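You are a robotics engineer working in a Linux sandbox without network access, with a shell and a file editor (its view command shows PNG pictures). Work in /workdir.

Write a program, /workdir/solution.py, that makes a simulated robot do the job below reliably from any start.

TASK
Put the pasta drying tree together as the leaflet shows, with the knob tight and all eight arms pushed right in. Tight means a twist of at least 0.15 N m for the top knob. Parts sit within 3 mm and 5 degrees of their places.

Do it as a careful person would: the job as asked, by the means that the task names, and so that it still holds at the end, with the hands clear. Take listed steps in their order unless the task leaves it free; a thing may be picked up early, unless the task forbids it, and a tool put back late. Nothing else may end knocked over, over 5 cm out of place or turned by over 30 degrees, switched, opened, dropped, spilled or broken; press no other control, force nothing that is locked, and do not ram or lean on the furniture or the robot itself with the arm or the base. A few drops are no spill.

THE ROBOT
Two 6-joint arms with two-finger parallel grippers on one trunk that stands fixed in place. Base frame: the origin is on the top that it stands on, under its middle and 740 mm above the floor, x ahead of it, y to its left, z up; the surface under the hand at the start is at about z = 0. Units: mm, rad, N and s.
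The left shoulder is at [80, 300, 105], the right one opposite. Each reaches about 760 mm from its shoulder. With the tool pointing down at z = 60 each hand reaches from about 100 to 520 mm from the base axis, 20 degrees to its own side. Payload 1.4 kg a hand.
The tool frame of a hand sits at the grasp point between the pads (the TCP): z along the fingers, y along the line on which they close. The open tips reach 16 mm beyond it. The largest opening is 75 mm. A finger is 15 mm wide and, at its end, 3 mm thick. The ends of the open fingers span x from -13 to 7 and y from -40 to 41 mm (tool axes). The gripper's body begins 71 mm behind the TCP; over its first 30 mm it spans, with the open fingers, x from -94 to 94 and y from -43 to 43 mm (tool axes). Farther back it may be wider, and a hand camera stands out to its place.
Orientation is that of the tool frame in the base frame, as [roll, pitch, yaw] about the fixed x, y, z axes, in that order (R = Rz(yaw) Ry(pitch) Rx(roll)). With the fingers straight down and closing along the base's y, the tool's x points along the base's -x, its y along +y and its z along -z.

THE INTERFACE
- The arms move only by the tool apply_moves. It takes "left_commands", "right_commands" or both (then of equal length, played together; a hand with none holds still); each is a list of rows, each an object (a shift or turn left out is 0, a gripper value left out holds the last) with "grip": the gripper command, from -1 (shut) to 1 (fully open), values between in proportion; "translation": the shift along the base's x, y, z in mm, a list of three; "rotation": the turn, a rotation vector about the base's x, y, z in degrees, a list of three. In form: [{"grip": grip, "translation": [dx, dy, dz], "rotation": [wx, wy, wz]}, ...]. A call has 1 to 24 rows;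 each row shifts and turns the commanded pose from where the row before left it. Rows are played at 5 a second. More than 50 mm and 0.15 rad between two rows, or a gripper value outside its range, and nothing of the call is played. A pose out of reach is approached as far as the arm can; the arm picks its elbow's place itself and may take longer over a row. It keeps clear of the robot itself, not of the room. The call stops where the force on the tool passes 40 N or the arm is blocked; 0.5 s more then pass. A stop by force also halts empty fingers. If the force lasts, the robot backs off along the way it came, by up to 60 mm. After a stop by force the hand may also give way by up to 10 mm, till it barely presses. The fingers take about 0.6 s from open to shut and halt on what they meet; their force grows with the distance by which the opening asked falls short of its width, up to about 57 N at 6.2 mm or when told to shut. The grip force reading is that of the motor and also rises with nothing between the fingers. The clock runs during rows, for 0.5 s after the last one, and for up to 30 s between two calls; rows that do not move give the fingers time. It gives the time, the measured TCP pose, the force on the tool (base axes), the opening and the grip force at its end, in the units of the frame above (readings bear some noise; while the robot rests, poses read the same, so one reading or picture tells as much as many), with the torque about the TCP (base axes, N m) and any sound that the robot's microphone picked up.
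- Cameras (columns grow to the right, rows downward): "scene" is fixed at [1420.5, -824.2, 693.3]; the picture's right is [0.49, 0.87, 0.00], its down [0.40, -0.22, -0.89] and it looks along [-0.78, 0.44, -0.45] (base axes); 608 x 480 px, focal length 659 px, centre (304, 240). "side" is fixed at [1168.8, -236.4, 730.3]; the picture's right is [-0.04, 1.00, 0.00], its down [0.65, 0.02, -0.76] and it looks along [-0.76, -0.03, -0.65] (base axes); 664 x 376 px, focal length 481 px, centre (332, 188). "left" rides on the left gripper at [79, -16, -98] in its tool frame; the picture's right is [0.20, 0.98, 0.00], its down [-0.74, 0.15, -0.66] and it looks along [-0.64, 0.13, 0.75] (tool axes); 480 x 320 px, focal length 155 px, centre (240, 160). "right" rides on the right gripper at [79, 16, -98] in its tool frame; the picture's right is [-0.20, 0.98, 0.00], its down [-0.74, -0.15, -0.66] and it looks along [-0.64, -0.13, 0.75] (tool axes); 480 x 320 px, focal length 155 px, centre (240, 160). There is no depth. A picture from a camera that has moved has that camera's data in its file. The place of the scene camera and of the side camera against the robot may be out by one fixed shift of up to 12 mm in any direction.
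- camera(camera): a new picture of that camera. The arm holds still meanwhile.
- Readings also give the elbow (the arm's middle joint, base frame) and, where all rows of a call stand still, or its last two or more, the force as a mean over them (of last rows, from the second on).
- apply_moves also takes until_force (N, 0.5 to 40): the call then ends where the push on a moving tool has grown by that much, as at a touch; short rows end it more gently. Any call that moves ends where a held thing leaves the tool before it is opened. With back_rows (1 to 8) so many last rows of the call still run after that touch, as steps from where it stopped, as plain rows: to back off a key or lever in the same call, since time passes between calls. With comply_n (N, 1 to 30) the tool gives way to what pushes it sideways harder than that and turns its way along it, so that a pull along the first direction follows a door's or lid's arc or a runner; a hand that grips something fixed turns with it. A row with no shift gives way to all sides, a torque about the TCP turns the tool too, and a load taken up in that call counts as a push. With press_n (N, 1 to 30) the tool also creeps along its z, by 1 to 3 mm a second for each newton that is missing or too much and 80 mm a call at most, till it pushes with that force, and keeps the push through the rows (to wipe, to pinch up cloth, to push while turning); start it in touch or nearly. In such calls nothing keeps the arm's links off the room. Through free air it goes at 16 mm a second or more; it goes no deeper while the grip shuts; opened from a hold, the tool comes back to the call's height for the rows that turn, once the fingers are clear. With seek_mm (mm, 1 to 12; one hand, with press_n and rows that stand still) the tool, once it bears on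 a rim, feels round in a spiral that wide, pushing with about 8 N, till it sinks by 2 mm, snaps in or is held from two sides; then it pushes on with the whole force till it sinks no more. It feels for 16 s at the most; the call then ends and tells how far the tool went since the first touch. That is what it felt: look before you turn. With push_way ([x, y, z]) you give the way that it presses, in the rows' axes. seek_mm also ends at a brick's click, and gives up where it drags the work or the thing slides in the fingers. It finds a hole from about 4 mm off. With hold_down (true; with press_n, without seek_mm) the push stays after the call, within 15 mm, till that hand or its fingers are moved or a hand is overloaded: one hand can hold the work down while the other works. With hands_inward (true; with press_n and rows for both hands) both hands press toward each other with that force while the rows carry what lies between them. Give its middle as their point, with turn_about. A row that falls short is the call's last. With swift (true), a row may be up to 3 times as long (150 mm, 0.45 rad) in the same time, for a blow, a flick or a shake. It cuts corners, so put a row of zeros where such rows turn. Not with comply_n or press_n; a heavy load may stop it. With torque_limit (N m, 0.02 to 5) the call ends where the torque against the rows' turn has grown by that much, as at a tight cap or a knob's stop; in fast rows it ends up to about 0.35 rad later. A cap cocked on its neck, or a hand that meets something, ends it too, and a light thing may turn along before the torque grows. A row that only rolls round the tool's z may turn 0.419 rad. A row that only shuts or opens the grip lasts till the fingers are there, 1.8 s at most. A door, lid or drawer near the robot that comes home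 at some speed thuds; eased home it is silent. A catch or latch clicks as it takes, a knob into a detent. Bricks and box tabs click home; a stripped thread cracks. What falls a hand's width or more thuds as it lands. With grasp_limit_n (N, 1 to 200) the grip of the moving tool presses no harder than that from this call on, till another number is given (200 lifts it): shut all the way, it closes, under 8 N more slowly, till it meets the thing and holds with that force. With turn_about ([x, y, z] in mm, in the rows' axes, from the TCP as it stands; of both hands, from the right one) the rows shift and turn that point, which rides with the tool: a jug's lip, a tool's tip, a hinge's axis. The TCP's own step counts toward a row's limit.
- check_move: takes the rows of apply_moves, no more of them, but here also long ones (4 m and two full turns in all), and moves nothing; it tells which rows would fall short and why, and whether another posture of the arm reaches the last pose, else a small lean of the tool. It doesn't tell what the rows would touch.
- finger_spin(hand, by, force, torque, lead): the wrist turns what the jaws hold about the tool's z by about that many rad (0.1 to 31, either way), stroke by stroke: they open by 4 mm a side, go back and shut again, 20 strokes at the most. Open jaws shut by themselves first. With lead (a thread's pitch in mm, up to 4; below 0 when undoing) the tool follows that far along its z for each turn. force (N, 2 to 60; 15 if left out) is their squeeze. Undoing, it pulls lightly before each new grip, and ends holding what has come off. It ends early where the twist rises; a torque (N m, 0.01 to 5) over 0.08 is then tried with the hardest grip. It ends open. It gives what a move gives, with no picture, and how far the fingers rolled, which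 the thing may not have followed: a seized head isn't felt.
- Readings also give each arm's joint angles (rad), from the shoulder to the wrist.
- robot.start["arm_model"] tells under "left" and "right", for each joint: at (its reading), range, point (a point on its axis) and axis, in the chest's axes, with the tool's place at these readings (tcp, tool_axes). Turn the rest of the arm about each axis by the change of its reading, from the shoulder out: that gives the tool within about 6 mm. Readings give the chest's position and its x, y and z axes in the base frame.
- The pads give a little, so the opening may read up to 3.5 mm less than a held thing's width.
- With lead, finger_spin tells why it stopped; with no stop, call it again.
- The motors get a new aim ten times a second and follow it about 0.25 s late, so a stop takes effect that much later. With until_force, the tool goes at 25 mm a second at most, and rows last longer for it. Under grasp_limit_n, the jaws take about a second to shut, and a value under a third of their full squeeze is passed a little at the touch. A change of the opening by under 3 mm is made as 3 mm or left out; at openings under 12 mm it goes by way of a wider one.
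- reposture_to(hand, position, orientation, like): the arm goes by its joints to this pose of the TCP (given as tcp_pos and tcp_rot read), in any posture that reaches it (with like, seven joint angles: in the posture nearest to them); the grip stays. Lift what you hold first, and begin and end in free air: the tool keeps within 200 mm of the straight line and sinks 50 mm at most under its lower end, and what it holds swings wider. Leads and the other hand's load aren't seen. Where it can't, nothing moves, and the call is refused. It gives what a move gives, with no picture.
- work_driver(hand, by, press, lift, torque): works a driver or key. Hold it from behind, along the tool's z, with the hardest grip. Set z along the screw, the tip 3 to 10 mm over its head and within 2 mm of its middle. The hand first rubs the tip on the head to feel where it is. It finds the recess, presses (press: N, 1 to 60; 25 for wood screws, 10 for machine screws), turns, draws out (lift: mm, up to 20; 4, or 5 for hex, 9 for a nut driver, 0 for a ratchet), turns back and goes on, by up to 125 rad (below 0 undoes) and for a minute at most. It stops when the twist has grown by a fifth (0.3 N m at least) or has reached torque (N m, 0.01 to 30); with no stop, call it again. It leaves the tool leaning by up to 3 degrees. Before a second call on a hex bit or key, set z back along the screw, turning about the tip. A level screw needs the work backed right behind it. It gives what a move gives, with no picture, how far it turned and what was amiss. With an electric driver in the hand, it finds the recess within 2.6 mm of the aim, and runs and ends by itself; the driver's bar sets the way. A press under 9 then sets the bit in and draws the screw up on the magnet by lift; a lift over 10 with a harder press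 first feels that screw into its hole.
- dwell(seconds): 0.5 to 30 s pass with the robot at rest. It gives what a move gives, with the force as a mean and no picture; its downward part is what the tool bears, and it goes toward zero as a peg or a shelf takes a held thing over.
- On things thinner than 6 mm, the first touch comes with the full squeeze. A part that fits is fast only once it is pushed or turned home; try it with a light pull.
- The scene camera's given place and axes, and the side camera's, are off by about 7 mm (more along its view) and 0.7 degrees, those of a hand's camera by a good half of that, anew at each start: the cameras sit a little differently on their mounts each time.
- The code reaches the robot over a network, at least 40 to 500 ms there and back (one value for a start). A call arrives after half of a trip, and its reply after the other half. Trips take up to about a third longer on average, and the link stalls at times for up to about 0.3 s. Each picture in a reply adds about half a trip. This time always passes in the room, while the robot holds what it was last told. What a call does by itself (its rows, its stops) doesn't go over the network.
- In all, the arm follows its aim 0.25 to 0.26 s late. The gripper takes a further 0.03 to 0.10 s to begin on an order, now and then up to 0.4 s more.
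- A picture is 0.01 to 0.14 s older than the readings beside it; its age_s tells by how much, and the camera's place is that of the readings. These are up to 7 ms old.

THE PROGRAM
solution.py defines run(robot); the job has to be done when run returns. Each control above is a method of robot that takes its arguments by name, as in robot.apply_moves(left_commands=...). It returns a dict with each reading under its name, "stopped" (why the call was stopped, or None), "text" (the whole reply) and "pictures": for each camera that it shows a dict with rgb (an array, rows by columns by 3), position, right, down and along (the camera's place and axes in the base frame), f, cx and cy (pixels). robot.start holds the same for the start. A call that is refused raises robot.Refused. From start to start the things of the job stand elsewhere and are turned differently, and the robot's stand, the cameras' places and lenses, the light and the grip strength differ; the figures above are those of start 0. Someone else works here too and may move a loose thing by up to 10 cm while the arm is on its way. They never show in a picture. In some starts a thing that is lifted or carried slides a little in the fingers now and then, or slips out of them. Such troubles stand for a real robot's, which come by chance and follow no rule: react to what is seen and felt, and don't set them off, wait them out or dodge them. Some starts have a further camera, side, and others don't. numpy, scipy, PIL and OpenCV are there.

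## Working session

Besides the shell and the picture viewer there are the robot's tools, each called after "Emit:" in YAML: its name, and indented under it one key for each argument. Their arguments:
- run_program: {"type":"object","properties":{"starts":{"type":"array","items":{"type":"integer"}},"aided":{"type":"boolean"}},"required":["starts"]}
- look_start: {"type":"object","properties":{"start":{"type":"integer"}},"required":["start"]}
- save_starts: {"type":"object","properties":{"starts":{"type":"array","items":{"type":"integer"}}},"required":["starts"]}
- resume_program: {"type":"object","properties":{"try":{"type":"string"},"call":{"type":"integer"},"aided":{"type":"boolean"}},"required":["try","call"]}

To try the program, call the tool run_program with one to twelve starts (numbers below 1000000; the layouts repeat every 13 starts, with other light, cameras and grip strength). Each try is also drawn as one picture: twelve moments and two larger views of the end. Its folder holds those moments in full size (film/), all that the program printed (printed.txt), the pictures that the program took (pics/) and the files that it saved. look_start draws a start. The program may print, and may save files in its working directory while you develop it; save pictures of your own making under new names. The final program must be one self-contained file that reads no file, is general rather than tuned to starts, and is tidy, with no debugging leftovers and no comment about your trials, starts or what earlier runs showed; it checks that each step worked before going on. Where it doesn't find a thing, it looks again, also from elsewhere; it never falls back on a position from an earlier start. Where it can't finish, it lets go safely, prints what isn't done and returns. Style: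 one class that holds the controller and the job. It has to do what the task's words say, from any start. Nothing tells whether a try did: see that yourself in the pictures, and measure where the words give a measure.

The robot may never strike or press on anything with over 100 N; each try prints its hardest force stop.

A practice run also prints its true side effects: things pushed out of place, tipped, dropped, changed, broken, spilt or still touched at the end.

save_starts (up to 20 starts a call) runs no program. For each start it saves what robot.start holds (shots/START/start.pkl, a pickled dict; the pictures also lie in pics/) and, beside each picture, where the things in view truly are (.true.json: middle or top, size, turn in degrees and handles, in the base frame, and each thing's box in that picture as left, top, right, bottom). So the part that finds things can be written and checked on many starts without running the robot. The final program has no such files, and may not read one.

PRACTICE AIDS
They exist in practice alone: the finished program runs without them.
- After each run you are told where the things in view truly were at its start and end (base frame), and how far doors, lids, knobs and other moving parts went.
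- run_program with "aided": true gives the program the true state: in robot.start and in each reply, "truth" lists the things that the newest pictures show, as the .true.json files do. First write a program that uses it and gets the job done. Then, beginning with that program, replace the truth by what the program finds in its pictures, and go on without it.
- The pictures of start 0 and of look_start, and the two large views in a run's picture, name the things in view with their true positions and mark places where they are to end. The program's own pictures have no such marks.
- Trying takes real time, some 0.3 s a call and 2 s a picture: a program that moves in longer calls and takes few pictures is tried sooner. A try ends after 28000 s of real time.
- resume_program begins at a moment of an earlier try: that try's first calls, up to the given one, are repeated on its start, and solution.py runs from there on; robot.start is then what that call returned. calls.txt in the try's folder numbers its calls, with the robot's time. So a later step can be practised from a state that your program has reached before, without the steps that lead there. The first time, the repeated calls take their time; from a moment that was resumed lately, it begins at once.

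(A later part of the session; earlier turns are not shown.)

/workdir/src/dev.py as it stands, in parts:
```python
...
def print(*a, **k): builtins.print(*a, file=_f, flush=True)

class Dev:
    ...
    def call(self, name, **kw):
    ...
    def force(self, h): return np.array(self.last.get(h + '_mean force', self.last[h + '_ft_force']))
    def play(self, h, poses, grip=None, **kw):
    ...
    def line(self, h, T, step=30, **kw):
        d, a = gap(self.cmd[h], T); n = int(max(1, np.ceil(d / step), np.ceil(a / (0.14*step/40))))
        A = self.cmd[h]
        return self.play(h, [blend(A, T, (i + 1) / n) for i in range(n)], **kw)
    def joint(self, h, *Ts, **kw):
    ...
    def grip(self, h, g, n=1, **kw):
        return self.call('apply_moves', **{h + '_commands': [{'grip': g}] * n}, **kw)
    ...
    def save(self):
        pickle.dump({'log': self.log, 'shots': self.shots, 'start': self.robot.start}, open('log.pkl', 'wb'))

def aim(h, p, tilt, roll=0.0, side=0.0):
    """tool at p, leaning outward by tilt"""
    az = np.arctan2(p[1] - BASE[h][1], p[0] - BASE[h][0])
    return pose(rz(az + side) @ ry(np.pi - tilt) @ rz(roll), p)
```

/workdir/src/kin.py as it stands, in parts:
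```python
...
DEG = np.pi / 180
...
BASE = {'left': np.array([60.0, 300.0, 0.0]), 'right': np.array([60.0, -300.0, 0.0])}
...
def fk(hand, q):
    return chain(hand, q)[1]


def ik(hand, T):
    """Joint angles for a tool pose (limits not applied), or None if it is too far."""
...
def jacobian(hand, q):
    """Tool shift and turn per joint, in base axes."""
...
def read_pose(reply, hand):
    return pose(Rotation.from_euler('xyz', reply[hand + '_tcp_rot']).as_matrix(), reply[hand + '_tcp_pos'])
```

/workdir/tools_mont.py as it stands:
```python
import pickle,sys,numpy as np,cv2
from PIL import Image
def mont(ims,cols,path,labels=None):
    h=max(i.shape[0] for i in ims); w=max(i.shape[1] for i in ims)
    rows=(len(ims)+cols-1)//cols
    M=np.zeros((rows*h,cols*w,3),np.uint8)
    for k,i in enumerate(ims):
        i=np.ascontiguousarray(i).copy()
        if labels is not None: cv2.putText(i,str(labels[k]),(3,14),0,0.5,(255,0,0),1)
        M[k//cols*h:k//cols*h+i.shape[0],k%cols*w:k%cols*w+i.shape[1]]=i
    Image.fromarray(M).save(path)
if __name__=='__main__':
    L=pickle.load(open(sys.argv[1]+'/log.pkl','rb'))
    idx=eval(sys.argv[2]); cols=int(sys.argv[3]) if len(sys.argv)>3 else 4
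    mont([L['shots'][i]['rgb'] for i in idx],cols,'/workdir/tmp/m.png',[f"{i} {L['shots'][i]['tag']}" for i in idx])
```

```bash
cd /workdir && cat src/shapes.py && cat src/e4.py && cat tools_truth.py tools_fit.py && cat mk.sh py
```

```text
import cv2


class Shape:
    """A part's model in its own frame: convex solids that hide things, and edges to match."""

    STEP = 2.0

    def __init__(self):
        self.solids, self.cones, self.rows = [], [], []

    def solid(self, lo, hi, cuts=()):
        """A box, cut by further planes (normal, offset)."""
        planes = [(*n, d) for n, d in zip(np.vstack([np.eye(3), -np.eye(3)]), [*hi, *(-np.array(lo, float))])]
        planes += [(*unit(n), d / np.linalg.norm(n)) for n, d in cuts]
        self.solids.append(np.array(planes))

    def edge(self, a, b, n1, n2):
        a, b = np.array(a, float), np.array(b, float)
        length = np.linalg.norm(b - a)
        n = max(1, int(length / self.STEP + 0.37))
        for s in (np.arange(n) + 0.5) / n:
            self.rows.append([a + s * (b - a), (b - a) / n, unit(n1), unit(n2)])

    def outline(self, corners, normal, hole=False):
        """The edges of a flat face whose corners run anticlockwise about its normal."""
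        for a, b in zip(corners, np.roll(corners, -1, 0)):
            self.edge(a, b, normal, np.cross(b - a, normal) * (-1 if hole else 1))

    def bar(self, half, z0, z1, ends=(True, True)):
        """A square bar along z."""
        self.solid((-half, -half, z0), (half, half, z1))
        for k in range(4):
            R = rz(k * np.pi / 2)
            self.edge(R @ (half, half, z0), R @ (half, half, z1), R @ EX, R @ EY)
        if ends[0]:
            self.outline(square(half, z0)[::-1], -EZ)
        if ends[1]:
            self.outline(square(half, z1), EZ)

    def circle(self, T, radius, n1, n2):
        """A rim about T's z axis; the normals are given as (outward, along z)."""
        n = int(2 * np.pi * radius / self.STEP) // 4 * 4 + 4
        for a in np.arange(n) * 2 * np.pi / n:
            R = T[:3, :3] @ rz(a)
            self.rows.append([T[:3, 3] + radius * R[:, 0], R[:, 1] * 2 * np.pi * radius / n,
                              R @ unit([n1[0], 0, n1[1]]), R @ unit([n2[0], 0, n2[1]])])

    def turned(self, profile, solid=True):
        """A turned body, given by (radius, z) from bottom to top."""
        normals = [(0, -1)] + [(b[1] - a[1], a[0] - b[0]) for a, b in zip(profile, profile[1:])] + [(0, 1)]
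        for (r, z), n1, n2 in zip(profile, normals, normals[1:]):
            self.circle(shift(z=z), r, n1, n2)
        for (r0, z0), (r1, z1) in zip(profile, profile[1:]):
            if z1 > z0:
                self.cones.append((r0, z0, r1, z1))
                slope, r = (r0 - r1) / (z1 - z0), max(r0, r1)
                if solid:
                    self.solid((-r, -r, z0), (r, r, z1), [((np.cos(a), np.sin(a), slope), 0.97 * r0 + slope * z0)
                                                          for a in np.arange(10) * np.pi / 5])

    def finish(self):
        self.edges = np.array(self.rows).reshape(-1, 4, 3)
        size = max(len(s) for s in self.solids)
        self.planes = np.array([np.vstack([s] + [s[:1]] * (size - len(s))) for s in self.solids])
        points = self.edges[:, 0]
        self.middle = (points.min(0) + points.max(0)) / 2
        self.radius = np.linalg.norm(points - self.middle, axis=1).max() + 2
        return self

    def contours(self, eye):
        """Edge points that face the eye: place, step along the edge, and the outward way (zero at a crease)."""
        P, D, N1, N2 = self.edges.transpose(1, 0, 2)
        view = unit(eye - P)
        f1, f2 = np.sum(N1 * view, 1), np.sum(N2 * view, 1)
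        front, back = np.maximum(f1, f2), np.minimum(f1, f2)
        sharp = np.sum(N1 * N2, 1) < 0.6
        keep = (front > 0) & ((back < 0) | (sharp & (back > 0.12)))
        found = [(P[keep], D[keep], ((N1 + N2) * (back < 0)[:, None])[keep])]
        for r0, z0, r1, z1 in self.cones:
            c = (r0 + (r1 - r0) / (z1 - z0) * (eye[2] - z0)) / max(np.hypot(eye[0], eye[1]), 1e-6)
            if abs(c) < 1:
                n = max(1, int((z1 - z0) / self.STEP + 0.37))
                s = ((np.arange(n) + 0.5) / n)[:, None]
                for a in np.arctan2(eye[1], eye[0]) + np.arccos(c) * np.array([1, -1]):
                    out = np.array([np.cos(a), np.sin(a), 0])
                    start, run = r0 * out + z0 * EZ, (r1 - r0) * out + (z1 - z0) * EZ
                    found.append((start + s * run, np.tile(run / n, (n, 1)), np.tile(out, (n, 1))))
        return [np.vstack(part) for part in zip(*found)]

    def hides(self, eye, points, grow=-0.3):
        """Which of the points lie behind or inside this shape, seen from the eye."""
        hidden = np.zeros(len(points), bool)
        rays = points - eye
        t = np.clip(rays @ (self.middle - eye) / np.sum(rays * rays, 1), 0, 1)
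        near = np.linalg.norm(eye + t[:, None] * rays - self.middle, axis=1) < self.radius + max(grow, 0)
        if near.any():
            normals = self.planes[..., :3]
            rate = np.einsum('skc,nc->nsk', normals, rays[near])
            t = (self.planes[..., 3] + grow - normals @ eye) / np.where(np.abs(rate) < 1e-9, 1e-9, rate)
            enter = np.where(rate < 0, t, 0).max(2).clip(0)
            leave = np.where(rate >= 0, t, 1).min(2).clip(None, 1)
            hidden[near] = (enter < leave).any(1)
        return hidden


def square(half, z):
    return np.array([(half, half, z), (-half, half, z), (-half, -half, z), (half, -half, z)], float)


DIM = dict(notch=20.5, notch_z=15.0, flat=44.0, toe=16.0, mortise=10.4, tenon=10.0, tenon_len=28.0, body_top=208.0,
           spindle=6.9, spindle_top=290.0, stud=3.0, bore=7.3, socket=6.5, socket_z=13.0, collar=17.9, collar_in=10.2,
           neck=13.7, neck_top=11.5, head=16.8, head_lo=17.0, head_hi=27.0, crown=9.0, dowel=6.0)


def foot_shape(upper, d=DIM):
    s = Shape()
    notch, mid, flat, toe, hole = d['notch'], d['notch_z'], d['flat'], d['toe'], d['mortise']
    z0, z1 = (mid, 30) if upper else (0, mid)
    half = [(notch, mid), (notch, 0), (120, 0), (120, toe), (flat, 30)] if upper else \
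        [(120, 0), (120, toe), (flat, 30), (notch, 30), (notch, mid)]
    side = np.array(half + [(-x, z) for x, z in half[::-1]], float)
    runs = np.roll(side, -1, 0) - side
    normals = np.stack([runs[:, 1], 0 * runs[:, 0], -runs[:, 0]], 1)
    for i, (x, z) in enumerate(side):
        s.edge((x, -20, z), (x, 20, z), normals[i - 1], normals[i])
        for y in (-20, 20):
            s.edge((x, y, z), (x + runs[i, 0], y, z + runs[i, 1]), normals[i], (0, y, 0))
    s.outline(square(hole, z1), EZ, hole=True)
    slope = (30 - toe) / (120 - flat)
    for k in (1, -1):
        s.solid((-120, -20, 0), (120, 20, 30), [((-k, 0, 0), -notch), ((k * slope, 0, 1), 30 + slope * flat)])
        s.solid((-flat, -20, z0), (flat, 20, z1), [((-k, 0, 0), -hole)])
        s.solid((-flat, -20, z0), (flat, 20, z1), [((0, -k, 0), -hole)])
    return s.finish()


def post_shape(d=DIM):
    s = Shape()
    s.bar(d['tenon'], 0, d['tenon_len'], (True, False))
    s.bar(14, d['tenon_len'], d['body_top'])
    s.bar(d['spindle'], d['body_top'], d['spindle_top'], (False, True))
    s.turned([(d['stud'], d['spindle_top']), (d['stud'], 300)])
    return s.finish()


def hub_shape(turn, d=DIM):
    """A hub in the frame of its faces; its square hole is turned against them."""
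    s = Shape()
    s.bar(29, 0, 26)
    s.solids.clear()
    for k in range(4):
        R = rz(k * np.pi / 2)
        s.solid((-29, -29, 0), (29, 29, 26), [(-rz(turn) @ R @ EX, -d['bore'])])
        s.circle(pose(R @ ry(np.pi / 2), R @ (29, 0, d['socket_z'])), d['socket'], (0, 1), (-1, 0))
    s.outline(square(d['bore'], 26) @ rz(turn).T, EZ, hole=True)
    s.outline(square(d['bore'], 0)[::-1] @ rz(turn).T, -EZ, hole=True)
    return s.finish()


def collar_shape(d=DIM):
    s = Shape()
    s.turned([(d['collar'], 0), (d['collar'], 30)])
    s.circle(shift(z=30), d['collar_in'], (0, 1), (-1, 0))
    s.circle(shift(z=0), d['collar_in'], (0, -1), (-1, 0))
    return s.finish()


def knob_shape(d=DIM):
    s = Shape()
    s.turned([(d['neck'], 0), (d['neck'], d['neck_top']), (d['head'], d['head_lo']), (d['head'], d['head_hi']), (d['crown'], 35)])
    return s.finish()


def dowel_shape(d=DIM):
    s = Shape()
    s.turned([(d['dowel'], -85), (d['dowel'], 85)])
    return s.finish()


class Picture:
    """A camera picture with its pinhole model; the pose has x right, y down and z along the view."""

    def __init__(self, shot):
        self.rgb = np.ascontiguousarray(shot['rgb'])
        self.image = cv2.GaussianBlur(self.rgb.astype(np.float32), (0, 0), 0.6)
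        self.f = shot['f']
        self.centre = np.array([shot['cx'] - 0.5, shot['cy'] - 0.5])
        self.size = np.array(self.rgb.shape[1::-1])
        u, _, vt = np.linalg.svd(np.stack([shot['right'], shot['down'], shot['along']], 1))
        self.pose = pose(u @ vt, shot['position'])

    def project(self, points):
        return self.centre + self.f * points[..., :2] / np.maximum(points[..., 2:], 1e-3)

    def rays(self, pixels):
        flat = (np.asarray(pixels, float) - self.centre) / self.f
        return np.concatenate([flat, np.ones_like(flat[..., :1])], -1)

    def inside(self, pixels, border=2):
        return np.all((pixels >= border) & (pixels <= self.size - 1 - border), -1)

    def sample(self, pixels, image=None):
        pixels = pixels.astype(np.float32)
        return cv2.remap(self.image if image is None else image, pixels[..., 0], pixels[..., 1],
                         cv2.INTER_LINEAR, borderMode=cv2.BORDER_REPLICATE)
def run(robot):
    d = Dev(robot)
    rng = np.random.default_rng(3); out = []
    def rec(h, tag): out.append((h, tag, d.last['time'], ik(h, d.cmd[h]), d.q(h), d.force(h), np.array(d.last[h + '_moment'])))
    try:
        for h in ('right', 'left'):
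            for T in (aim(h, np.array([300, BASE[h][1] * 0.3, 260]), 55 * DEG, 0.3, 0.3), aim(h, np.array([300, BASE[h][1] * 0.6, 110]), 10 * DEG, -0.5)):
                d.joint(h, T); d.call('dwell', seconds=1); rec(h, 'arrive'); q0 = ik(h, T)
                for i in range(14):
                    d.play(h, [fk(h, q0 + rng.uniform(-2.5, 2.5, 6) * DEG * [.6, .7, 1, 1, 1, 1])] * 4); rec(h, 'step')
                    if i % 5 == 0:
                        for s in (0.5, 1, 3): d.call('dwell', seconds=s); rec(h, 'dwell')
                for i in range(4):
                    q1 = q0 + rng.uniform(-2.5, 2.5, 6) * DEG
                    d.play(h, [fk(h, q1)] * 4); rec(h, 'step')
                    amp = np.array([.9, 1.3, 1.8, 1.8, 1.4, 1.4]) * DEG
                    n = (8, 10)[i % 2]; hold = (1, 2)[i % 2]
                    d.play(h, [fk(h, q1 + amp * (-1) ** k * (1 - k / n) * (1.5, 1.1)[i % 2]) for k in range(n) for _ in range(hold)] + [fk(h, q1)] * 3); rec(h, 'dither%d' % (i % 2))
            d.joint(h, aim(h, np.array([350, BASE[h][1], 200]), 30 * DEG))
        pickle.dump(out, open('dyn.pkl', 'wb'))
    finally:
        d.save()
import json,glob,pickle,numpy as np
def truth(s):
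    T={}
    for f in glob.glob(f'/workdir/shots/{s}/pics/*.true.json'):
        for t in json.load(open(f))['things']:
            T[(t['name'],tuple(t['centre']))]=t
    return sorted(T.values(),key=lambda t:(t['name'],t['centre']))
if __name__=='__main__':
    for s in list(range(12))+[25,14,15,38]:
        print('---',s)
        arms=[t for t in truth(s) if t['name']=='drying arm']
        for t in truth(s):
            if t['name']!='drying arm': print(' ',t['name'],t['centre'],t['yaw'], t['size'] if s in(0,1,14,15) else '',end=';')
        print('\n   arms',[(t['centre'][:2],t['yaw']) for t in arms][::3])
import sys,pickle,numpy as np,cv2
for f in ('kin','shapes'): exec(open(f'/workdir/src/{f}.py').read())
from tools_mont import mont
def shapes(d=DIM): return {'lower cross foot':foot_shape(False,d),'upper cross foot':foot_shape(True,d),'pasta tree post':post_shape(d),'pale hub':hub_shape(0,d),'dark hub':hub_shape(np.pi/4,d),'spacer collar':collar_shape(d),'top knob':knob_shape(d),'drying arm':dowel_shape(d)}
def true_pose(t,flip=False):
    c=np.array(t['centre']);R=rz(t['yaw']*DEG)
    if t['name']=='pasta tree post': R=R@rx(-np.pi/2); return pose(R,c-150*R[:,2])
    if t['name']=='drying arm': return pose(R@rx(np.pi/2),c)
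    return pose(R,[c[0],c[1],0])
def gmask(pic):
    g=pic.image; m=((g.max(2)<125)&(np.abs(g[...,0]-g[...,1])<7+0.06*g[...,1])).astype(np.uint8)
    m[:120]=0
    n,l=cv2.connectedComponents(m); m=np.isin(l,[k for k in np.unique(l[280:300,200:280]) if k>0]).astype(np.uint8)
    return cv2.dilate(cv2.morphologyEx(m,cv2.MORPH_CLOSE,np.ones((7,7))),np.ones((9,9)))
def vis(pic,C,bodies,mask=None):
    out=[]
    for k,(s,T) in enumerate(bodies):
        eye=apply(inv(T),C[:3,3]); P,D,O=s.contours(eye); W=apply(T,P); X=apply(inv(C),W); uv=pic.project(X)
        ok=(X[:,2]>15)&pic.inside(uv,4)
        if mask is not None: ok[ok]&=mask[uv[ok,1].astype(int),uv[ok,0].astype(int)]==0
        for s2,T2 in bodies:
            if ok.any(): ok[ok]&=~s2.hides(apply(inv(T2),C[:3,3]),apply(inv(T2),W[ok]))
        t=pic.project(apply(inv(C)@T,P+D))-uv; L=np.linalg.norm(t,axis=1); n=np.stack([t[:,1],-t[:,0]],1)/(L[:,None]+1e-9)
        out.append(dict(ok=ok,P=P[ok],uv=uv[ok],n=n[ok],L=L[ok],sil=np.abs(O[ok]).sum(1)>0))
    return out
def search(pic,uv,n,r):
    s=np.arange(-r-1,r+1.01,0.5); prof=pic.sample(uv[:,None]+s[None,:,None]*n[:,None])
    g=np.linalg.norm(prof[:,2:]-prof[:,:-2],axis=2); s=s[1:-1]
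    pk=(g[:,1:-1]>=g[:,:-2])&(g[:,1:-1]>g[:,2:]); sc=np.minimum(g[:,1:-1],30)*pk*np.exp(-0.5*(s[1:-1]/r)**2)
    j=sc.argmax(1)+1; i=np.arange(len(j)); a,b,c=g[i,j-1],g[i,j],g[i,j+1]
    return s[j]+0.25*(a-c)/np.minimum(a-2*b+c,-1e-6), (sc.max(1)>6)*np.minimum(b/25,1)
def draw(pic,V,k=2):
    im=cv2.resize(pic.rgb,None,fx=k,fy=k,interpolation=cv2.INTER_CUBIC)
    for v in V:
        for p in v['uv']:
            x,y=np.round((p+0.5)*k-0.5).astype(int)
            if 0<=y<im.shape[0] and 0<=x<im.shape[1]: im[y,x]=(255,0,255); im[y,min(x+1,im.shape[1]-1)]=(255,0,255)
    return im
def twist(x): return pose(rot(x[3:]),x[:3])
def fitcam(pic,C,bodies,mask):
    V=vis(pic,C,bodies,mask); uv=np.vstack([v['uv'] for v in V]); n=np.vstack([v['n'] for v in V]); L=np.concatenate([v['L'] for v in V]).clip(0,2)
    if len(uv)<50: return None
    X=np.vstack([apply(inv(C)@T,v['P']) for v,(s,T) in zip(V,bodies)])
    gx=cv2.Sobel(pic.image,cv2.CV_32F,1,0)/4; gy=cv2.Sobel(pic.image,cv2.CV_32F,0,1)/4
    best=[]
    sub=slice(None,None,max(1,len(uv)//300))
    for a in np.arange(-7,7.1,0.7):
        for b in np.arange(-7,7.1,0.7):
          for c in (-3,-1.5,0,1.5,3):
            R=rot(np.array([a,b,c])*DEG); p=pic.project(X[sub]@R)[None]
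            g=np.linalg.norm(pic.sample(p,gx)[0]*n[sub,:1]+pic.sample(p,gy)[0]*n[sub,1:],axis=1)
            best.append(((np.minimum(g,35)*L[sub]).sum(),R))
    best.sort(key=lambda b:-b[0]); res=[]
    for _,R in best[:4]:
        C2=C@pose(R)
        for r in (8,6,4,4,3,3,2,2):
            V=vis(pic,C2,bodies,mask); uv=np.vstack([v['uv'] for v in V]); n=np.vstack([v['n'] for v in V]); L=np.concatenate([v['L'] for v in V]).clip(0,2)
            if len(uv)<30: break
            X=np.vstack([apply(inv(C2)@T,v['P']) for v,(s,T) in zip(V,bodies)])
            e,w=search(pic,uv,n,r)
            J=np.stack([np.sum((pic.project(apply(inv(twist(1e-4*v)),X))-uv)*n,1)/1e-4 for v in np.eye(6)],1)
            x=np.zeros(6)
            for it in range(5):
                ww=w*L/(1+((e-J@x)/(r/3))**2)**2; H=J.T@(J*ww[:,None])+np.diag([1/9]*3+[300]*3); x=np.linalg.solve(H,J.T@(ww*e))
            C2=C2@twist(x)
        else: res.append(((L*(w>0)*(np.abs(e)<1)).sum()/L.sum(),C2,H))
    return max(res,key=lambda r:r[0]) if res else None
#!/bin/bash
cd /workdir/src; cat $(for f in "$@"; do echo $f.py; done) > ../solution.py; python3 -m py_compile ../solution.py
#!/bin/bash
PYTHONPATH=$PYTHONPATH:/workdir OMP_NUM_THREADS=1 OPENBLAS_NUM_THREADS=1 exec python3 "$@"
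```

View /workdir/start0/pics/000_scene.png

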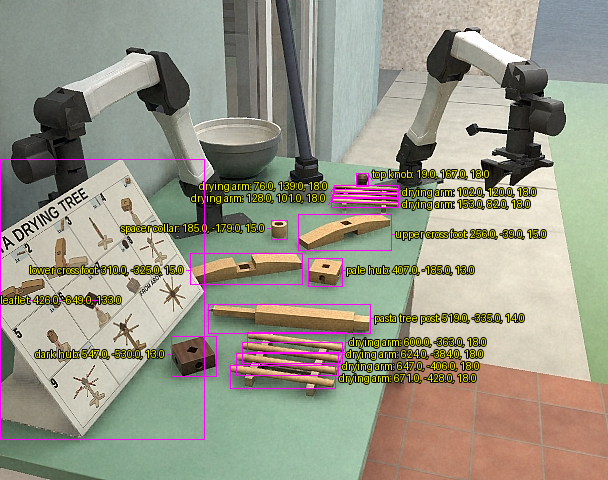

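View /workdir/start0/pics/000_side.png

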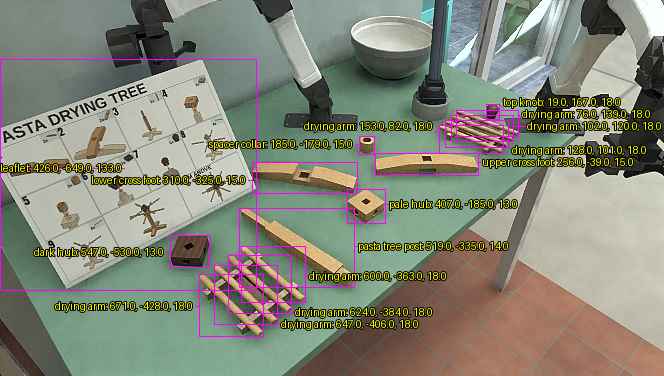

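```bash
cd /workdir && ./py tools_truth.py; ls tmp runs; cat tools_mont.py tools_crop.py
```

```text
--- 0
  dark hub [547.0, -530.0, 13.0] -1.0 [58.0, 58.0, 26.0];  leaflet [426.0, -649.0, 133.0] 134.0 [420.0, 193.0, 265.0];  lower cross foot [310.0, -325.0, 15.0] 78.0 [240.0, 40.0, 30.0];  pale hub [407.0, -185.0, 13.0] -136.0 [58.0, 58.0, 26.0];  pasta tree post [519.0, -335.0, 14.0] 142.0 [28.0, 28.0, 300.0];  spacer collar [185.0, -179.0, 15.0] -51.0 [36.0, 34.0, 30.0];  top knob [19.0, 167.0, 18.0] -118.0 [34.0, 34.0, 35.0];  upper cross foot [256.0, -39.0, 15.0] -86.0 [240.0, 40.0, 30.0];
   arms [([76.0, 139.0], 144.0), ([153.0, 82.0], 144.0), ([647.0, -406.0], 138.0)]
--- 1
  dark hub [563.0, -647.0, 13.0] -68.0 [58.0, 58.0, 26.0];  dowel rest [629.0, -432.0, 8.0] -102.0 [112.0, 128.0, 17.0];  lower cross foot [453.0, -194.0, 15.0] -29.0 [240.0, 40.0, 30.0];  pale hub [341.0, -339.0, 13.0] -82.0 [58.0, 58.0, 26.0];  pasta tree post [546.0, -340.0, 14.0] 134.0 [28.0, 28.0, 300.0];  spacer collar [271.0, -99.0, 15.0] -134.0 [36.0, 34.0, 30.0];  top knob [1.0, 196.0, 18.0] 59.0 [34.0, 34.0, 35.0];  upper cross foot [218.0, 49.0, 15.0] -135.0 [240.0, 40.0, 30.0];
   arms [([74.0, 142.0], 137.0), ([144.0, 76.0], 137.0), ([644.0, -435.0], 168.0)]
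--- 2
  dark hub [554.0, -598.0, 13.0] 165.0 ;  dowel rest [653.0, -408.0, 8.0] -122.0 ;  lower cross foot [414.0, -303.0, 15.0] -148.0 ;  pale hub [473.0, -527.0, 13.0] -131.0 ;  pasta tree post [482.0, -373.0, 14.0] 130.0 ;  spacer collar [144.0, -168.0, 15.0] 134.0 ;  top knob [23.0, 139.0, 18.0] -42.0 ;  upper cross foot [302.0, -120.0, 15.0] -38.0 ;
   arms [([130.0, 107.0], 149.0), ([212.0, 57.0], 149.0), ([666.0, -416.0], 148.0)]
--- 3
  dark hub [502.0, -559.0, 13.0] 147.0 ;  dowel rest [667.0, -380.0, 8.0] -130.0 ;  lower cross foot [392.0, -301.0, 15.0] 78.0 ;  pale hub [550.0, -455.0, 13.0] 141.0 ;  pasta tree post [532.0, -355.0, 14.0] 131.0 ;  spacer collar [424.0, -38.0, 15.0] 12.0 ;  top knob [69.0, 130.0, 18.0] 41.0 ;  upper cross foot [130.0, -145.0, 15.0] 129.0 ;
   arms [([172.0, 94.0], 126.0), ([228.0, 17.0], 126.0), ([679.0, -390.0], 140.0)]
--- 4
  dark hub [138.0, -751.0, 13.0] -150.0 ;  dowel rest [272.0, 104.0, 8.0] -175.0 ;  lower cross foot [258.0, -188.0, 15.0] 29.0 ;  pale hub [210.0, -359.0, 13.0] -81.0 ;  pasta tree post [213.0, -524.0, 14.0] 80.0 ;  spacer collar [104.0, 97.0, 15.0] 165.0 ;  top knob [311.0, 218.0, 18.0] 149.0 ;  upper cross foot [237.0, -33.0, 15.0] -169.0 ;
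   arms [([266.0, -639.0], 102.0), ([273.0, -670.0], 102.0), ([280.0, -701.0], 102.0)]
--- 5
  dark hub [527.0, -455.0, 13.0] 129.0 ;  leaflet [283.0, -582.0, 133.0] 136.0 ;  lower cross foot [159.0, -134.0, 15.0] 69.0 ;  pale hub [291.0, -331.0, 13.0] 162.0 ;  pasta tree post [480.0, -370.0, 14.0] 138.0 ;  spacer collar [259.0, -200.0, 15.0] -31.0 ;  top knob [-44.0, 142.0, 18.0] 1.0 ;  upper cross foot [387.0, -218.0, 15.0] 129.0 ;
   arms [([96.0, 131.0], 160.0), ([187.0, 98.0], 160.0), ([682.0, -396.0], 155.0)]
--- 6
  dark hub [476.0, -547.0, 13.0] 38.0 ;  dowel rest [673.0, -372.0, 8.0] -148.0 ;  lower cross foot [330.0, -207.0, 15.0] 65.0 ;  pale hub [426.0, -310.0, 13.0] 37.0 ;  pasta tree post [540.0, -335.0, 14.0] 132.0 ;  spacer collar [38.0, 131.0, 15.0] 86.0 ;  top knob [-146.0, 61.0, 18.0] -102.0 ;  upper cross foot [175.0, -54.0, 15.0] 46.0 ;
   arms [([117.0, 116.0], 129.0), ([178.0, 42.0], 129.0), ([681.0, -385.0], 122.0)]
--- 7
  dark hub [690.0, -505.0, 13.0] -110.0 ;  dowel rest [603.0, -349.0, 8.0] -124.0 ;  lower cross foot [275.0, -326.0, 15.0] 51.0 ;  pale hub [586.0, -190.0, 13.0] 31.0 ;  pasta tree post [437.0, -324.0, 14.0] 147.0 ;  spacer collar [47.0, -74.0, 15.0] 118.0 ;  top knob [120.0, 169.0, 18.0] -82.0 ;  upper cross foot [322.0, -97.0, 15.0] -121.0 ;
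   arms [([188.0, 87.0], 123.0), ([240.0, 6.0], 123.0), ([616.0, -358.0], 146.0)]
--- 8
  dark hub [85.0, -714.0, 13.0] -92.0 ;  dowel rest [291.0, 90.0, 8.0] -177.0 ;  lower cross foot [248.0, -430.0, 15.0] -5.0 ;  pale hub [195.0, -791.0, 13.0] -20.0 ;  pasta tree post [239.0, -550.0, 14.0] 90.0 ;  spacer collar [210.0, -280.0, 15.0] -161.0 ;  top knob [91.0, 145.0, 18.0] -81.0 ;  upper cross foot [268.0, -98.0, 15.0] -128.0 ;
   arms [([289.0, 139.0], 93.0), ([293.0, 43.0], 93.0), ([316.0, -659.0], 84.0)]
--- 9
  dark hub [206.0, -441.0, 13.0] -51.0 ;  dowel rest [300.0, 78.0, 8.0] 161.0 ;  lower cross foot [276.0, -209.0, 15.0] 128.0 ;  pale hub [57.0, -655.0, 13.0] 137.0 ;  pasta tree post [249.0, -535.0, 14.0] 93.0 ;  spacer collar [75.0, 51.0, 15.0] 22.0 ;  top knob [124.0, 190.0, 18.0] 4.0 ;  upper cross foot [223.0, -43.0, 15.0] -177.0 ;
   arms [([246.0, -613.0], 106.0), ([273.0, -705.0], 106.0), ([306.0, 94.0], 71.0)]
--- 10
  dark hub [588.0, -515.0, 13.0] -64.0 ;  leaflet [358.0, -617.0, 133.0] 130.0 ;  lower cross foot [321.0, -165.0, 15.0] 42.0 ;  pale hub [427.0, -262.0, 13.0] 176.0 ;  pasta tree post [498.0, -334.0, 14.0] 129.0 ;  spacer collar [99.0, -8.0, 15.0] -31.0 ;  top knob [-51.0, 122.0, 18.0] -76.0 ;  upper cross foot [207.0, -52.0, 15.0] -111.0 ;
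   arms [([119.0, 168.0], 138.0), ([190.0, 103.0], 138.0), ([709.0, -407.0], 149.0)]
--- 11
  dark hub [602.0, -642.0, 13.0] 57.0 ;  dowel rest [179.0, 104.0, 8.0] -154.0 ;  dowel rest [690.0, -447.0, 8.0] -153.0 ;  lower cross foot [429.0, -132.0, 15.0] 138.0 ;  pale hub [379.0, -335.0, 13.0] -47.0 ;  pasta tree post [520.0, -358.0, 14.0] 127.0 ;  spacer collar [128.0, -167.0, 15.0] 131.0 ;  upper cross foot [245.0, -229.0, 15.0] 36.0 ;
   arms [([158.0, 148.0], 116.0), ([200.0, 62.0], 116.0), ([697.0, -460.0], 117.0)]
--- 25
  dark hub [747.0, -506.0, 13.0] 81.0 ;  leaflet [389.0, -601.0, 133.0] 140.0 ;  lower cross foot [466.0, -240.0, 15.0] 38.0 ;  pale hub [512.0, -472.0, 13.0] 134.0 ;  pasta tree post [532.0, -309.0, 14.0] 129.0 ;  spacer collar [174.0, -214.0, 15.0] 73.0 ;  top knob [-17.0, 236.0, 18.0] 155.0 ;  upper cross foot [320.0, -92.0, 15.0] -134.0 ;
   arms [([101.0, 117.0], 162.0), ([193.0, 88.0], 162.0), ([666.0, -418.0], 126.0)]
--- 14
  dark hub [563.0, -647.0, 13.0] -68.0 [58.0, 58.0, 26.0];  dowel rest [629.0, -432.0, 8.0] -102.0 [112.0, 128.0, 17.0];  lower cross foot [453.0, -194.0, 15.0] -29.0 [240.0, 40.0, 30.0];  pale hub [341.0, -339.0, 13.0] -82.0 [58.0, 58.0, 26.0];  pasta tree post [546.0, -340.0, 14.0] 134.0 [28.0, 28.0, 300.0];  spacer collar [271.0, -99.0, 15.0] -134.0 [36.0, 34.0, 30.0];  top knob [1.0, 196.0, 18.0] 59.0 [34.0, 34.0, 35.0];  upper cross foot [218.0, 49.0, 15.0] -135.0 [240.0, 40.0, 30.0];
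   arms [([74.0, 142.0], 137.0), ([144.0, 76.0], 137.0), ([644.0, -435.0], 168.0)]
--- 15
  dark hub [554.0, -598.0, 13.0] 165.0 [58.0, 58.0, 26.0];  dowel rest [653.0, -408.0, 8.0] -122.0 [112.0, 128.0, 17.0];  lower cross foot [414.0, -303.0, 15.0] -148.0 [240.0, 40.0, 30.0];  pale hub [473.0, -527.0, 13.0] -131.0 [58.0, 58.0, 26.0];  pasta tree post [482.0, -373.0, 14.0] 130.0 [28.0, 28.0, 300.0];  spacer collar [144.0, -168.0, 15.0] 134.0 [36.0, 34.0, 30.0];  top knob [23.0, 139.0, 18.0] -42.0 [34.0, 34.0, 35.0];  upper cross foot [302.0, -120.0, 15.0] -38.0 [240.0, 40.0, 30.0];
   arms [([130.0, 107.0], 149.0), ([212.0, 57.0], 149.0), ([666.0, -416.0], 148.0)]
--- 38
  dark hub [747.0, -506.0, 13.0] 81.0 ;  leaflet [389.0, -601.0, 133.0] 140.0 ;  lower cross foot [466.0, -240.0, 15.0] 38.0 ;  pale hub [512.0, -472.0, 13.0] 134.0 ;  pasta tree post [532.0, -309.0, 14.0] 129.0 ;  spacer collar [174.0, -214.0, 15.0] 73.0 ;  top knob [-17.0, 236.0, 18.0] 155.0 ;  upper cross foot [320.0, -92.0, 15.0] -134.0 ;
   arms [([101.0, 117.0], 162.0), ([193.0, 88.0], 162.0), ([666.0, -418.0], 126.0)]
runs:
003_start1
004_start4
005_start17
005_start4
006_start4
007_start1
007_start2

tmp:
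armgeo.py
ba4.pkl
cal_005_start17.pkl
cal_005_start4.pkl
cams4.pkl
f1.py
f2.py
f3.py
f4.py
f5.py
g1.py
g2.py
g3.py
lay0a.png
lay0b.png
lay1a.png
lay1b.png
lay2a.png
lay2b.png
leaf.py
leaf0.png
leaf4.png
m.png
ortho.png
ortho.py
t1.py
import pickle,sys,numpy as np,cv2
from PIL import Image
def mont(ims,cols,path,labels=None):
    h=max(i.shape[0] for i in ims); w=max(i.shape[1] for i in ims)
    rows=(len(ims)+cols-1)//cols
    M=np.zeros((rows*h,cols*w,3),np.uint8)
    for k,i in enumerate(ims):
        i=np.ascontiguousarray(i).copy()
        if labels is not None: cv2.putText(i,str(labels[k]),(3,14),0,0.5,(255,0,0),1)
        M[k//cols*h:k//cols*h+i.shape[0],k%cols*w:k%cols*w+i.shape[1]]=i
    Image.fromarray(M).save(path)
if __name__=='__main__':
    L=pickle.load(open(sys.argv[1]+'/log.pkl','rb'))
    idx=eval(sys.argv[2]); cols=int(sys.argv[3]) if len(sys.argv)>3 else 4
    mont([L['shots'][i]['rgb'] for i in idx],cols,'/workdir/tmp/m.png',[f"{i} {L['shots'][i]['tag']}" for i in idx])
import pickle,sys,numpy as np,cv2
from tools_mont import mont
L=pickle.load(open(sys.argv[1]+'/log.pkl','rb'))
items=eval(sys.argv[2]); cols=int(sys.argv[3]) if len(sys.argv)>3 else 4
ims=[]
for i,u,v,r in items:
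    a=L['shots'][i]['rgb']; k=440/(2*r)
    M=np.array([[k,0,-(u-r)*k],[0,k,-(v-r)*k]],float)
    ims.append(cv2.warpAffine(a,M,(440,440),flags=cv2.INTER_CUBIC))
mont(ims,cols,'/workdir/tmp/m.png',[i[0] for i in items])
```

```bash
cd /workdir && cat > tmp/a4.py <<'EOF'
import pickle,sys,numpy as np
exec(open('/workdir/src/kin.py').read())
np.set_printoptions(precision=2,suppress=True,linewidth=200)
for run in sys.argv[1:]:
    L=pickle.load(open(f'/workdir/runs/{run}/log.pkl','rb'))
    h='right'; prev=None
    for name,kw,r,cmd in L['log']:
        q=ik(h,read_pose(r,h)); qc=ik(h,cmd[h])
        W=np.r_[r.get(h+'_mean force',r[h+'_ft_force']),np.array(r[h+'_moment'])*1000]
        tau=jacobian(h,q).T@W/1000
        print(name[:5],'%.1f'%r['time'],'lag',(qc-q)/DEG,'dq',(q-prev)/DEG if prev is not None else '','tau',tau)
        prev=q
EOF
./py tmp/a4.py 007_start1; cat tmp/f4.py | head -40
```

```text
apply 2.4 lag [ 0.25 -0.75  1.42 -2.5  -1.71 -0.71] dq  tau [-0.26 -0.75 -1.24 -0.55  0.06  0.05]
dwell 4.0 lag [ 0.03 -0.67  1.06 -1.12 -1.24 -0.75] dq [ 0.22 -0.08  0.35 -1.37 -0.47  0.03] tau [-0.57 -0.48 -1.23 -0.7   0.21  0.02]
apply 5.5 lag [-0.49 -0.66  0.85 -0.38 -0.8  -0.66] dq [-0.72 -0.93  1.72 -0.33 -2.47 -0.42] tau [ 0.11 -0.47 -1.39 -0.86 -0.14  0.05]
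dwell 6.6 lag [-0.49 -0.74  0.95 -0.51 -0.8  -0.66] dq [ 0.    0.09 -0.1   0.13  0.   -0.  ] tau [-0.05 -0.43 -1.28 -0.78 -0.03  0.08]
dwell 8.2 lag [-0.47 -0.73  0.92 -0.5  -0.78 -0.64] dq [-0.02 -0.02  0.03 -0.01 -0.02 -0.02] tau [-0.04 -0.41 -1.27 -0.8  -0.04  0.06]
dwell 11.9 lag [-0.43 -0.67  0.82 -0.46 -0.75 -0.62] dq [-0.03 -0.06  0.1  -0.04 -0.03 -0.02] tau [-0.05 -0.4  -1.23 -0.77 -0.04  0.06]
apply 13.3 lag [ 0.36 -0.93  0.49 -1.39  0.57 -0.2 ] dq [ 0.39 -0.02 -0.01 -1.41  0.16  0.  ] tau [-0.4  -0.09 -0.46 -0.28  0.13  0.02]
apply 14.8 lag [0.19 0.23 0.52 0.93 0.03 0.42] dq [ 0.02  0.34 -0.02  1.89  0.01  0.04] tau [-0.2  -0.23 -0.17 -0.04  0.11 -0.09]
apply 16.2 lag [ 0.43 -0.59 -1.12  0.77  0.17 -0.71] dq [ 0.56 -0.21 -2.04  0.24 -0.07 -0.55] tau [-0.19  0.81  1.16  0.45  0.2  -0.07]
apply 17.7 lag [ 0.38  0.34  0.72 -0.21 -0.78  0.18] dq [ 0.64  0.1   0.51 -0.02 -0.39  1.07] tau [-0.42 -0.45 -0.61 -0.2   0.17 -0.02]
apply 19.2 lag [-0.67 -0.59  0.78  0.58  0.08 -0.13] dq [-0.51 -0.8   0.89 -0.    0.03 -0.07] tau [ 0.16 -0.52 -1.31 -0.83 -0.18  0.01]
dwell 20.4 lag [-0.65 -0.57  0.72  0.61  0.09 -0.11] dq [-0.02 -0.02  0.06 -0.03 -0.02 -0.02] tau [-0.01 -0.46 -1.31 -0.85 -0.12  0.06]
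dwell 22.0 lag [-0.62 -0.55  0.68  0.62  0.11 -0.09] dq [-0.02 -0.02  0.03 -0.01 -0.02 -0.02] tau [ 0.08 -0.43 -1.25 -0.81 -0.14  0.02]
dwell 25.7 lag [-0.62 -0.59  0.62  0.64  0.03 -0.17] dq [-0.    0.04  0.06 -0.02  0.09  0.08] tau [ 0.06 -0.36 -1.16 -0.78 -0.12 -0.  ]
apply 27.2 lag [-0.62  0.63  0.46 -0.68  0.2  -0.14] dq [-0.23  1.06  0.48 -2.25  2.94  0.1 ] tau [ 0.14 -0.53 -0.84 -0.31 -0.19  0.08]
apply 28.7 lag [ 0.32  0.39 -0.89  0.8   0.68 -0.38] dq [ 0.22  0.51 -0.12  1.22 -0.24 -2.53] tau [ 0.1   0.59  1.37  0.77  0.01 -0.  ]
apply 30.1 lag [ 0.43 -0.65 -0.67 -0.79 -0.24  0.27] dq [ 0.38 -0.45  0.04 -1.47  0.02  0.3 ] tau [-0.47  0.52  0.42  0.1   0.3  -0.04]
apply 31.5 lag [ 0.45 -0.54 -0.24  0.4  -0.52 -0.07] dq [ 0.05 -0.53 -0.02  0.08 -0.15 -0.14] tau [-0.25  0.2  -0.03 -0.15  0.15 -0.02]
apply 33.0 lag [-0.5   0.58  0.64  0.94  0.58 -0.05] dq [-1.12  0.54  0.07  0.29  0.44  0.02] tau [ 0.23 -0.45 -0.6  -0.27 -0.19  0.04]
dwell 34.2 lag [-0.53  0.59  0.61  0.94  0.47 -0.14] dq [ 0.03 -0.01  0.03  0.01  0.11  0.09] tau [ 0.4  -0.5  -0.55 -0.22 -0.29  0.03]
dwell 35.9 lag [-0.51  0.61  0.55  0.97  0.48 -0.13] dq [-0.02 -0.02  0.06 -0.03 -0.02 -0.02] tau [ 0.39 -0.44 -0.52 -0.23 -0.26  0.02]
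dwell 39.6 lag [-0.43  0.57  0.49  0.94  0.54 -0.07] dq [-0.08  0.04  0.07  0.03 -0.06 -0.06] tau [ 0.39 -0.37 -0.42 -0.18 -0.25  0.05]
apply 41.0 lag [ 0.28 -0.45  0.52  0.99 -0.71  0.41] dq [ 1.3  -1.    1.03  0.23 -0.32  3.34] tau [-0.48 -0.35 -1.09 -0.76  0.23 -0.11]
apply 42.5 lag [ 0.13  0.78 -1.4  -0.24 -1.05 -0.61] dq [-0.04  0.94 -2.63 -0.04 -2.27 -2.86] tau [0.01 0.65 1.48 0.92 0.11 0.05]
apply 43.9 lag [-0.63  0.59 -1.01 -0.59  0.36  0.24] dq [-0.97  0.43 -0.03 -0.02  0.63  2.42] tau [ 0.5   0.54  1.42  0.91 -0.18  0.03]
apply 45.4 lag [ 0.62  0.33 -0.47  0.52  0.84 -0.42] dq [ 1.94  0.04 -0.1   0.14  0.59 -3.32] tau [-0.16  0.26  0.65  0.39  0.06 -0.  ]
exec(open('/workdir/tools_fit.py').read())
from scipy.optimize import least_squares
np.set_printoptions(precision=2,suppress=True,linewidth=170)
def grav(h,q):
    P,T=chain(h,q); J=[]
    side=rz(q[0])@EY
    axes=np.array([EZ,side,side,side,rz(q[0])@ry(q[1]+q[2]+q[3])@EX,T[:3,2]]); on=np.array([BASE[h],P[0],P[1],P[2],P[3],P[3]])
    ms=[(1,1.4,(P[0]+P[1])/2),(2,1.0,(P[1]+P[2])/2),(3,0.45,(P[2]+P[3])/2),(4,0.4,P[3]),(5,0.7,apply(T,(-35,0,-95)))]
    return np.array([sum(m*9.81e-3*np.cross(c-on[j],-EZ)@axes[j] for l,m,c in ms if l>=j) for j in range(6)])
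for run in ('005_start4','005_start17'):
  D=pickle.load(open(f'tmp/cal_{run}.pkl','rb'))
  for h in ('right','left'):
    E=[e for e in D if e['cam']==h]; st=pickle.load(open(f'runs/{run}/log.pkl','rb'))['start']; M=inv(read_pose(st,h))@Picture(st['pictures'][h]).pose; Tr=[e['read']@inv(M) for e in E]; Q=np.array([ik(h,T) for T in Tr]); G=np.array([grav(h,q) for q in Q])
    Ms=np.array([inv(read_pose(e['reading'],h))@e['read'] for e in E])
    lag=np.array([ik(h,e['cmd'][h])-q for e,q in zip(E,Q)])
    W=[np.linalg.cholesky(np.linalg.inv(e['cov']+np.diag([.3**2]*3+[(.1*DEG)**2]*3))).T for e in E]
    def dq(x,mode):
        return x[:6]+(x[12:18]*G if mode>0 else 0)+(x[18:24]*np.tanh(G/0.05) if mode>1 else 0)+(x[24:30]*np.tanh(lag/0.003) if mode>2 else 0)+0*G
    def errs(x,mode):
        out=[]
        for e,q,dd in zip(E,Q,dq(x,mode)):
            Z=inv(fk(h,q+dd)@M@twist(x[6:12]))@e['true']; out.append(np.r_[Z[:3,3],rotvec(Z[:3,:3])])
        return np.array(out)
    for mode in range(4):
        f=lambda x: np.r_[np.concatenate([w@r for w,r in zip(W,errs(x,mode))]),x[6:9]/4,x[9:12]/0.007,x[12:]/0.05]
        x=least_squares(f,np.zeros(30),loss='soft_l1',f_scale=2).x; r=errs(x,mode)
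        print(run,h,mode,'rms mm',np.median(np.abs(r[:,:3]),0)*1.48,'deg',np.median(np.abs(r[:,3:]),0)*1.48/DEG)
    print('  off',x[:6]/DEG,'mount',x[6:9],x[9:12]/DEG,'\n  flex deg/Nm',x[12:18]/DEG,'backl',x[18:24]/DEG,'lag',x[24:30]/DEG, '\n  M sd',Ms[:,:3,3].std(0),Ms[:,:3,3].mean(0),'G',G.mean(0),G.std(0))
    print('  lag deg',lag.mean(0)/DEG,lag.std(0)/DEG)
    if h=='right' and run=='005_start4':
        for e,q,g,l,Mi in zip(E,Q,G,lag,Ms):
            qt=ik(h,e['true']@inv(M@twist(x[6:12]))); print(e['tag'].ljust(3),(qt-q)/DEG,'lag',l/DEG,'G',g[3:],'mv',np.round(gap(Mi,M)[0],1))
```

```bash
cd /workdir && cat > tmp/a5.py <<'EOF'
import pickle,sys,numpy as np
exec(open('/workdir/src/kin.py').read())
from scipy.optimize import least_squares
np.set_printoptions(precision=2,suppress=True,linewidth=200)
for run in ('007_start1','007_start2','005_start4','006_start4','005_start17'):
    L=pickle.load(open(f'/workdir/runs/{run}/log.pkl','rb'))
    h='right'; D=[]
    for name,kw,r,cmd in L['log']:
        if 'time' not in r or 'out of reach' in r['text']: 
            if 'out of reach' in r['text']: break
            continue
        q=ik(h,read_pose(r,h)); qc=ik(h,cmd[h])
        if qc is None or np.abs(qc-q).max()>1.6*DEG: continue
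        W=np.r_[r.get(h+'_mean force',r[h+'_ft_force']),np.array(r[h+'_moment'])]
        J=jacobian(h,q); J[:3]/=1000
        D.append((J,qc-q,W))
    print(run,len(D))
    def pred(x,mode):
        out=[]
        for J,lag,W in D:
            tau=-x[:6]*lag
            if mode==0:
                S=np.diag([1,1,1,x[7],x[7],x[7]]); Js=S@J
                out.append(S@np.linalg.solve(Js@Js.T+x[6]**2*np.eye(6),Js@tau))
            else:
                w=np.array([1,1,1,x[7],x[8],x[8]]); Js=J*w
                out.append(np.linalg.solve(Js@Js.T+np.diag([x[6]**2]*3+[x[9]**2]*3),Js@(w*tau)))
        return np.array(out)
    Ws=np.array([d[2] for d in D]); sc=np.array([1,1,1,10,10,10])
    for mode in (0,1):
        s=least_squares(lambda x:((pred(x,mode)-Ws)*sc).ravel(),[80,80,80,20,10,10,0.05,1,1,0.05],loss='soft_l1')
        print(mode,s.x,'res',(pred(s.x,mode)-Ws).std(0),'sd',Ws.std(0))
EOF
./py tmp/a5.py
```

```text
007_start1 25
0 [ 47.37  44.95 163.75  14.98  36.27  30.66   0.28  -0.11   1.     0.05] res [0.6  0.45 0.8  0.03 0.04 0.02] sd [1.36 1.1  2.13 0.04 0.05 0.04]
1 [ 83.33  15.65 100.46  -2.15   5.09  -7.43  -0.01  -1.17   3.04  38.06] res [0.7  0.44 0.86 0.04 0.05 0.04] sd [1.36 1.1  2.13 0.04 0.05 0.04]
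007_start2 23
0 [ 46.42  46.47 144.85  14.49  22.83  29.58  -0.3    0.15   1.     0.05] res [0.7  0.5  1.27 0.03 0.04 0.03] sd [1.3  0.95 1.89 0.04 0.07 0.05]
1 [ 60.37  -3.18 111.37  63.39 -30.56 -17.33  -0.29  -0.01   0.12  24.01] res [1.03 0.67 1.07 0.04 0.07 0.05] sd [1.3  0.95 1.89 0.04 0.07 0.05]
005_start4 67
0 [18.58 17.68 93.28  9.24  6.15  9.02  0.24  0.26  1.    0.05] res [0.97 0.86 0.68 0.03 0.03 0.03] sd [1.22 1.02 1.19 0.03 0.03 0.04]
1 [ 56.3  -27.31  23.19  -7.02  -0.74   9.93  -0.   -28.65 -15.25  21.13] res [1.25 1.03 1.02 0.03 0.03 0.03] sd [1.22 1.02 1.19 0.03 0.03 0.04]
006_start4 26
0 [  6751.94  -5895.83  -9557.55   8003.86   8679.94   8925.6  -12405.47   -262.84      1.        0.05] res [1.07 0.42 0.93 0.02 0.02 0.02] sd [1.07 0.42 0.93 0.04 0.04 0.02]
1 [ 42.64 -23.5   76.45 -49.71  43.51 -10.54  -0.    -1.72   0.9   14.41] res [0.84 0.52 0.51 0.05 0.04 0.02] sd [1.07 0.42 0.93 0.04 0.04 0.02]
005_start17 62
0 [ 3.39  9.44 15.64 -1.04  5.97  6.23 -0.    0.    1.    0.05] res [1.2  0.63 0.88 0.03 0.05 0.02] sd [1.65 0.7  1.22 0.03 0.03 0.04]
1 [   41.55     6.61    59.64   -13.54   -38.12  -338.28     0.11     1.08     0.39 12890.98] res [0.68 0.64 0.62 0.03 0.03 0.04] sd [1.65 0.7  1.22 0.03 0.03 0.04]
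```

```bash
cd /workdir && cat > src/e4.py <<'EOF'
def run(robot):
    d = Dev(robot)
    rng = np.random.default_rng(3); out = []
    def rec(h, tag): out.append((h, tag, d.last['time'], ik(h, d.cmd[h]), d.q(h), d.force(h), np.array(d.last[h + '_moment'])))
    try:
        for h in ('right', 'left'):
            for T in (aim(h, np.array([300, BASE[h][1] * 0.3, 260]), 55 * DEG, 0.3, 0.3), aim(h, np.array([300, BASE[h][1] * 0.6, 130]), 10 * DEG, -0.5)):
                d.joint(h, T); d.call('dwell', seconds=1); rec(h, 'arrive'); q0 = ik(h, T)
                for i in range(9):
                    q1 = q0 + rng.uniform(-1.5, 1.5, 6) * DEG
                    d.joint(h, fk(h, q1)); d.play(h, [fk(h, q1)] * 2); rec(h, 'step')
                    amp = np.array([.9, 1.1, -1.4, 1.5, 1.4, 1.2]) * DEG
                    n = (18, 10, 6)[i % 3]; hold = (1, 2, 3)[i % 3]
                    d.play(h, [fk(h, q1 + amp * (-1) ** k * (1 - 0.75 * k / n) * (1.5, 1.2, 1.1)[i % 3]) for k in range(n) for _ in range(hold)] + [fk(h, q1)] * 3); rec(h, 'dither%d' % (i % 3))
                # slow ramps: play loops
                q1 = ik(h, d.cmd[h])
                for s in (0.3, 0.6, 0.8, 1.0, 1.2, 1.4, 1.6, 1.8, 2.0, 1.5, 1.0, 0.6, 0.4, 0.2, 0, -0.2, -0.4, -0.6, -0.8):
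                    d.play(h, [fk(h, q1 + s * DEG * np.array([1, 1, -1, 1, 1, 1]))] * 2); rec(h, 'ramp')
            # press on the table
            p = np.array([300, -130, 0.]) if h == 'right' else np.array([160, 200, 0.])
            if h == 'right':
                d.grip(h, -1)
                d.joint(h, aim(h, np.array([420, -300, 120.]), 0))
                d.joint(h, aim(h, np.array([280, -250, 120.]), 0))
                for z in (40, 25, 18, 14, 10, 5, 0, -5, -10, -15, -5, 5, 20, 60):
                    d.line(h, aim(h, np.array([280, -250, z]), 0)); d.play(h, [d.cmd[h]] * 3); rec(h, 'press%d' % z)
            d.joint(h, aim(h, np.array([350, BASE[h][1], 200]), 30 * DEG))
    finally:
        pickle.dump(out, open('dyn.pkl', 'wb'))
        d.save()
EOF
./mk.sh kin shapes dev e4
```

```text
(no output)
```

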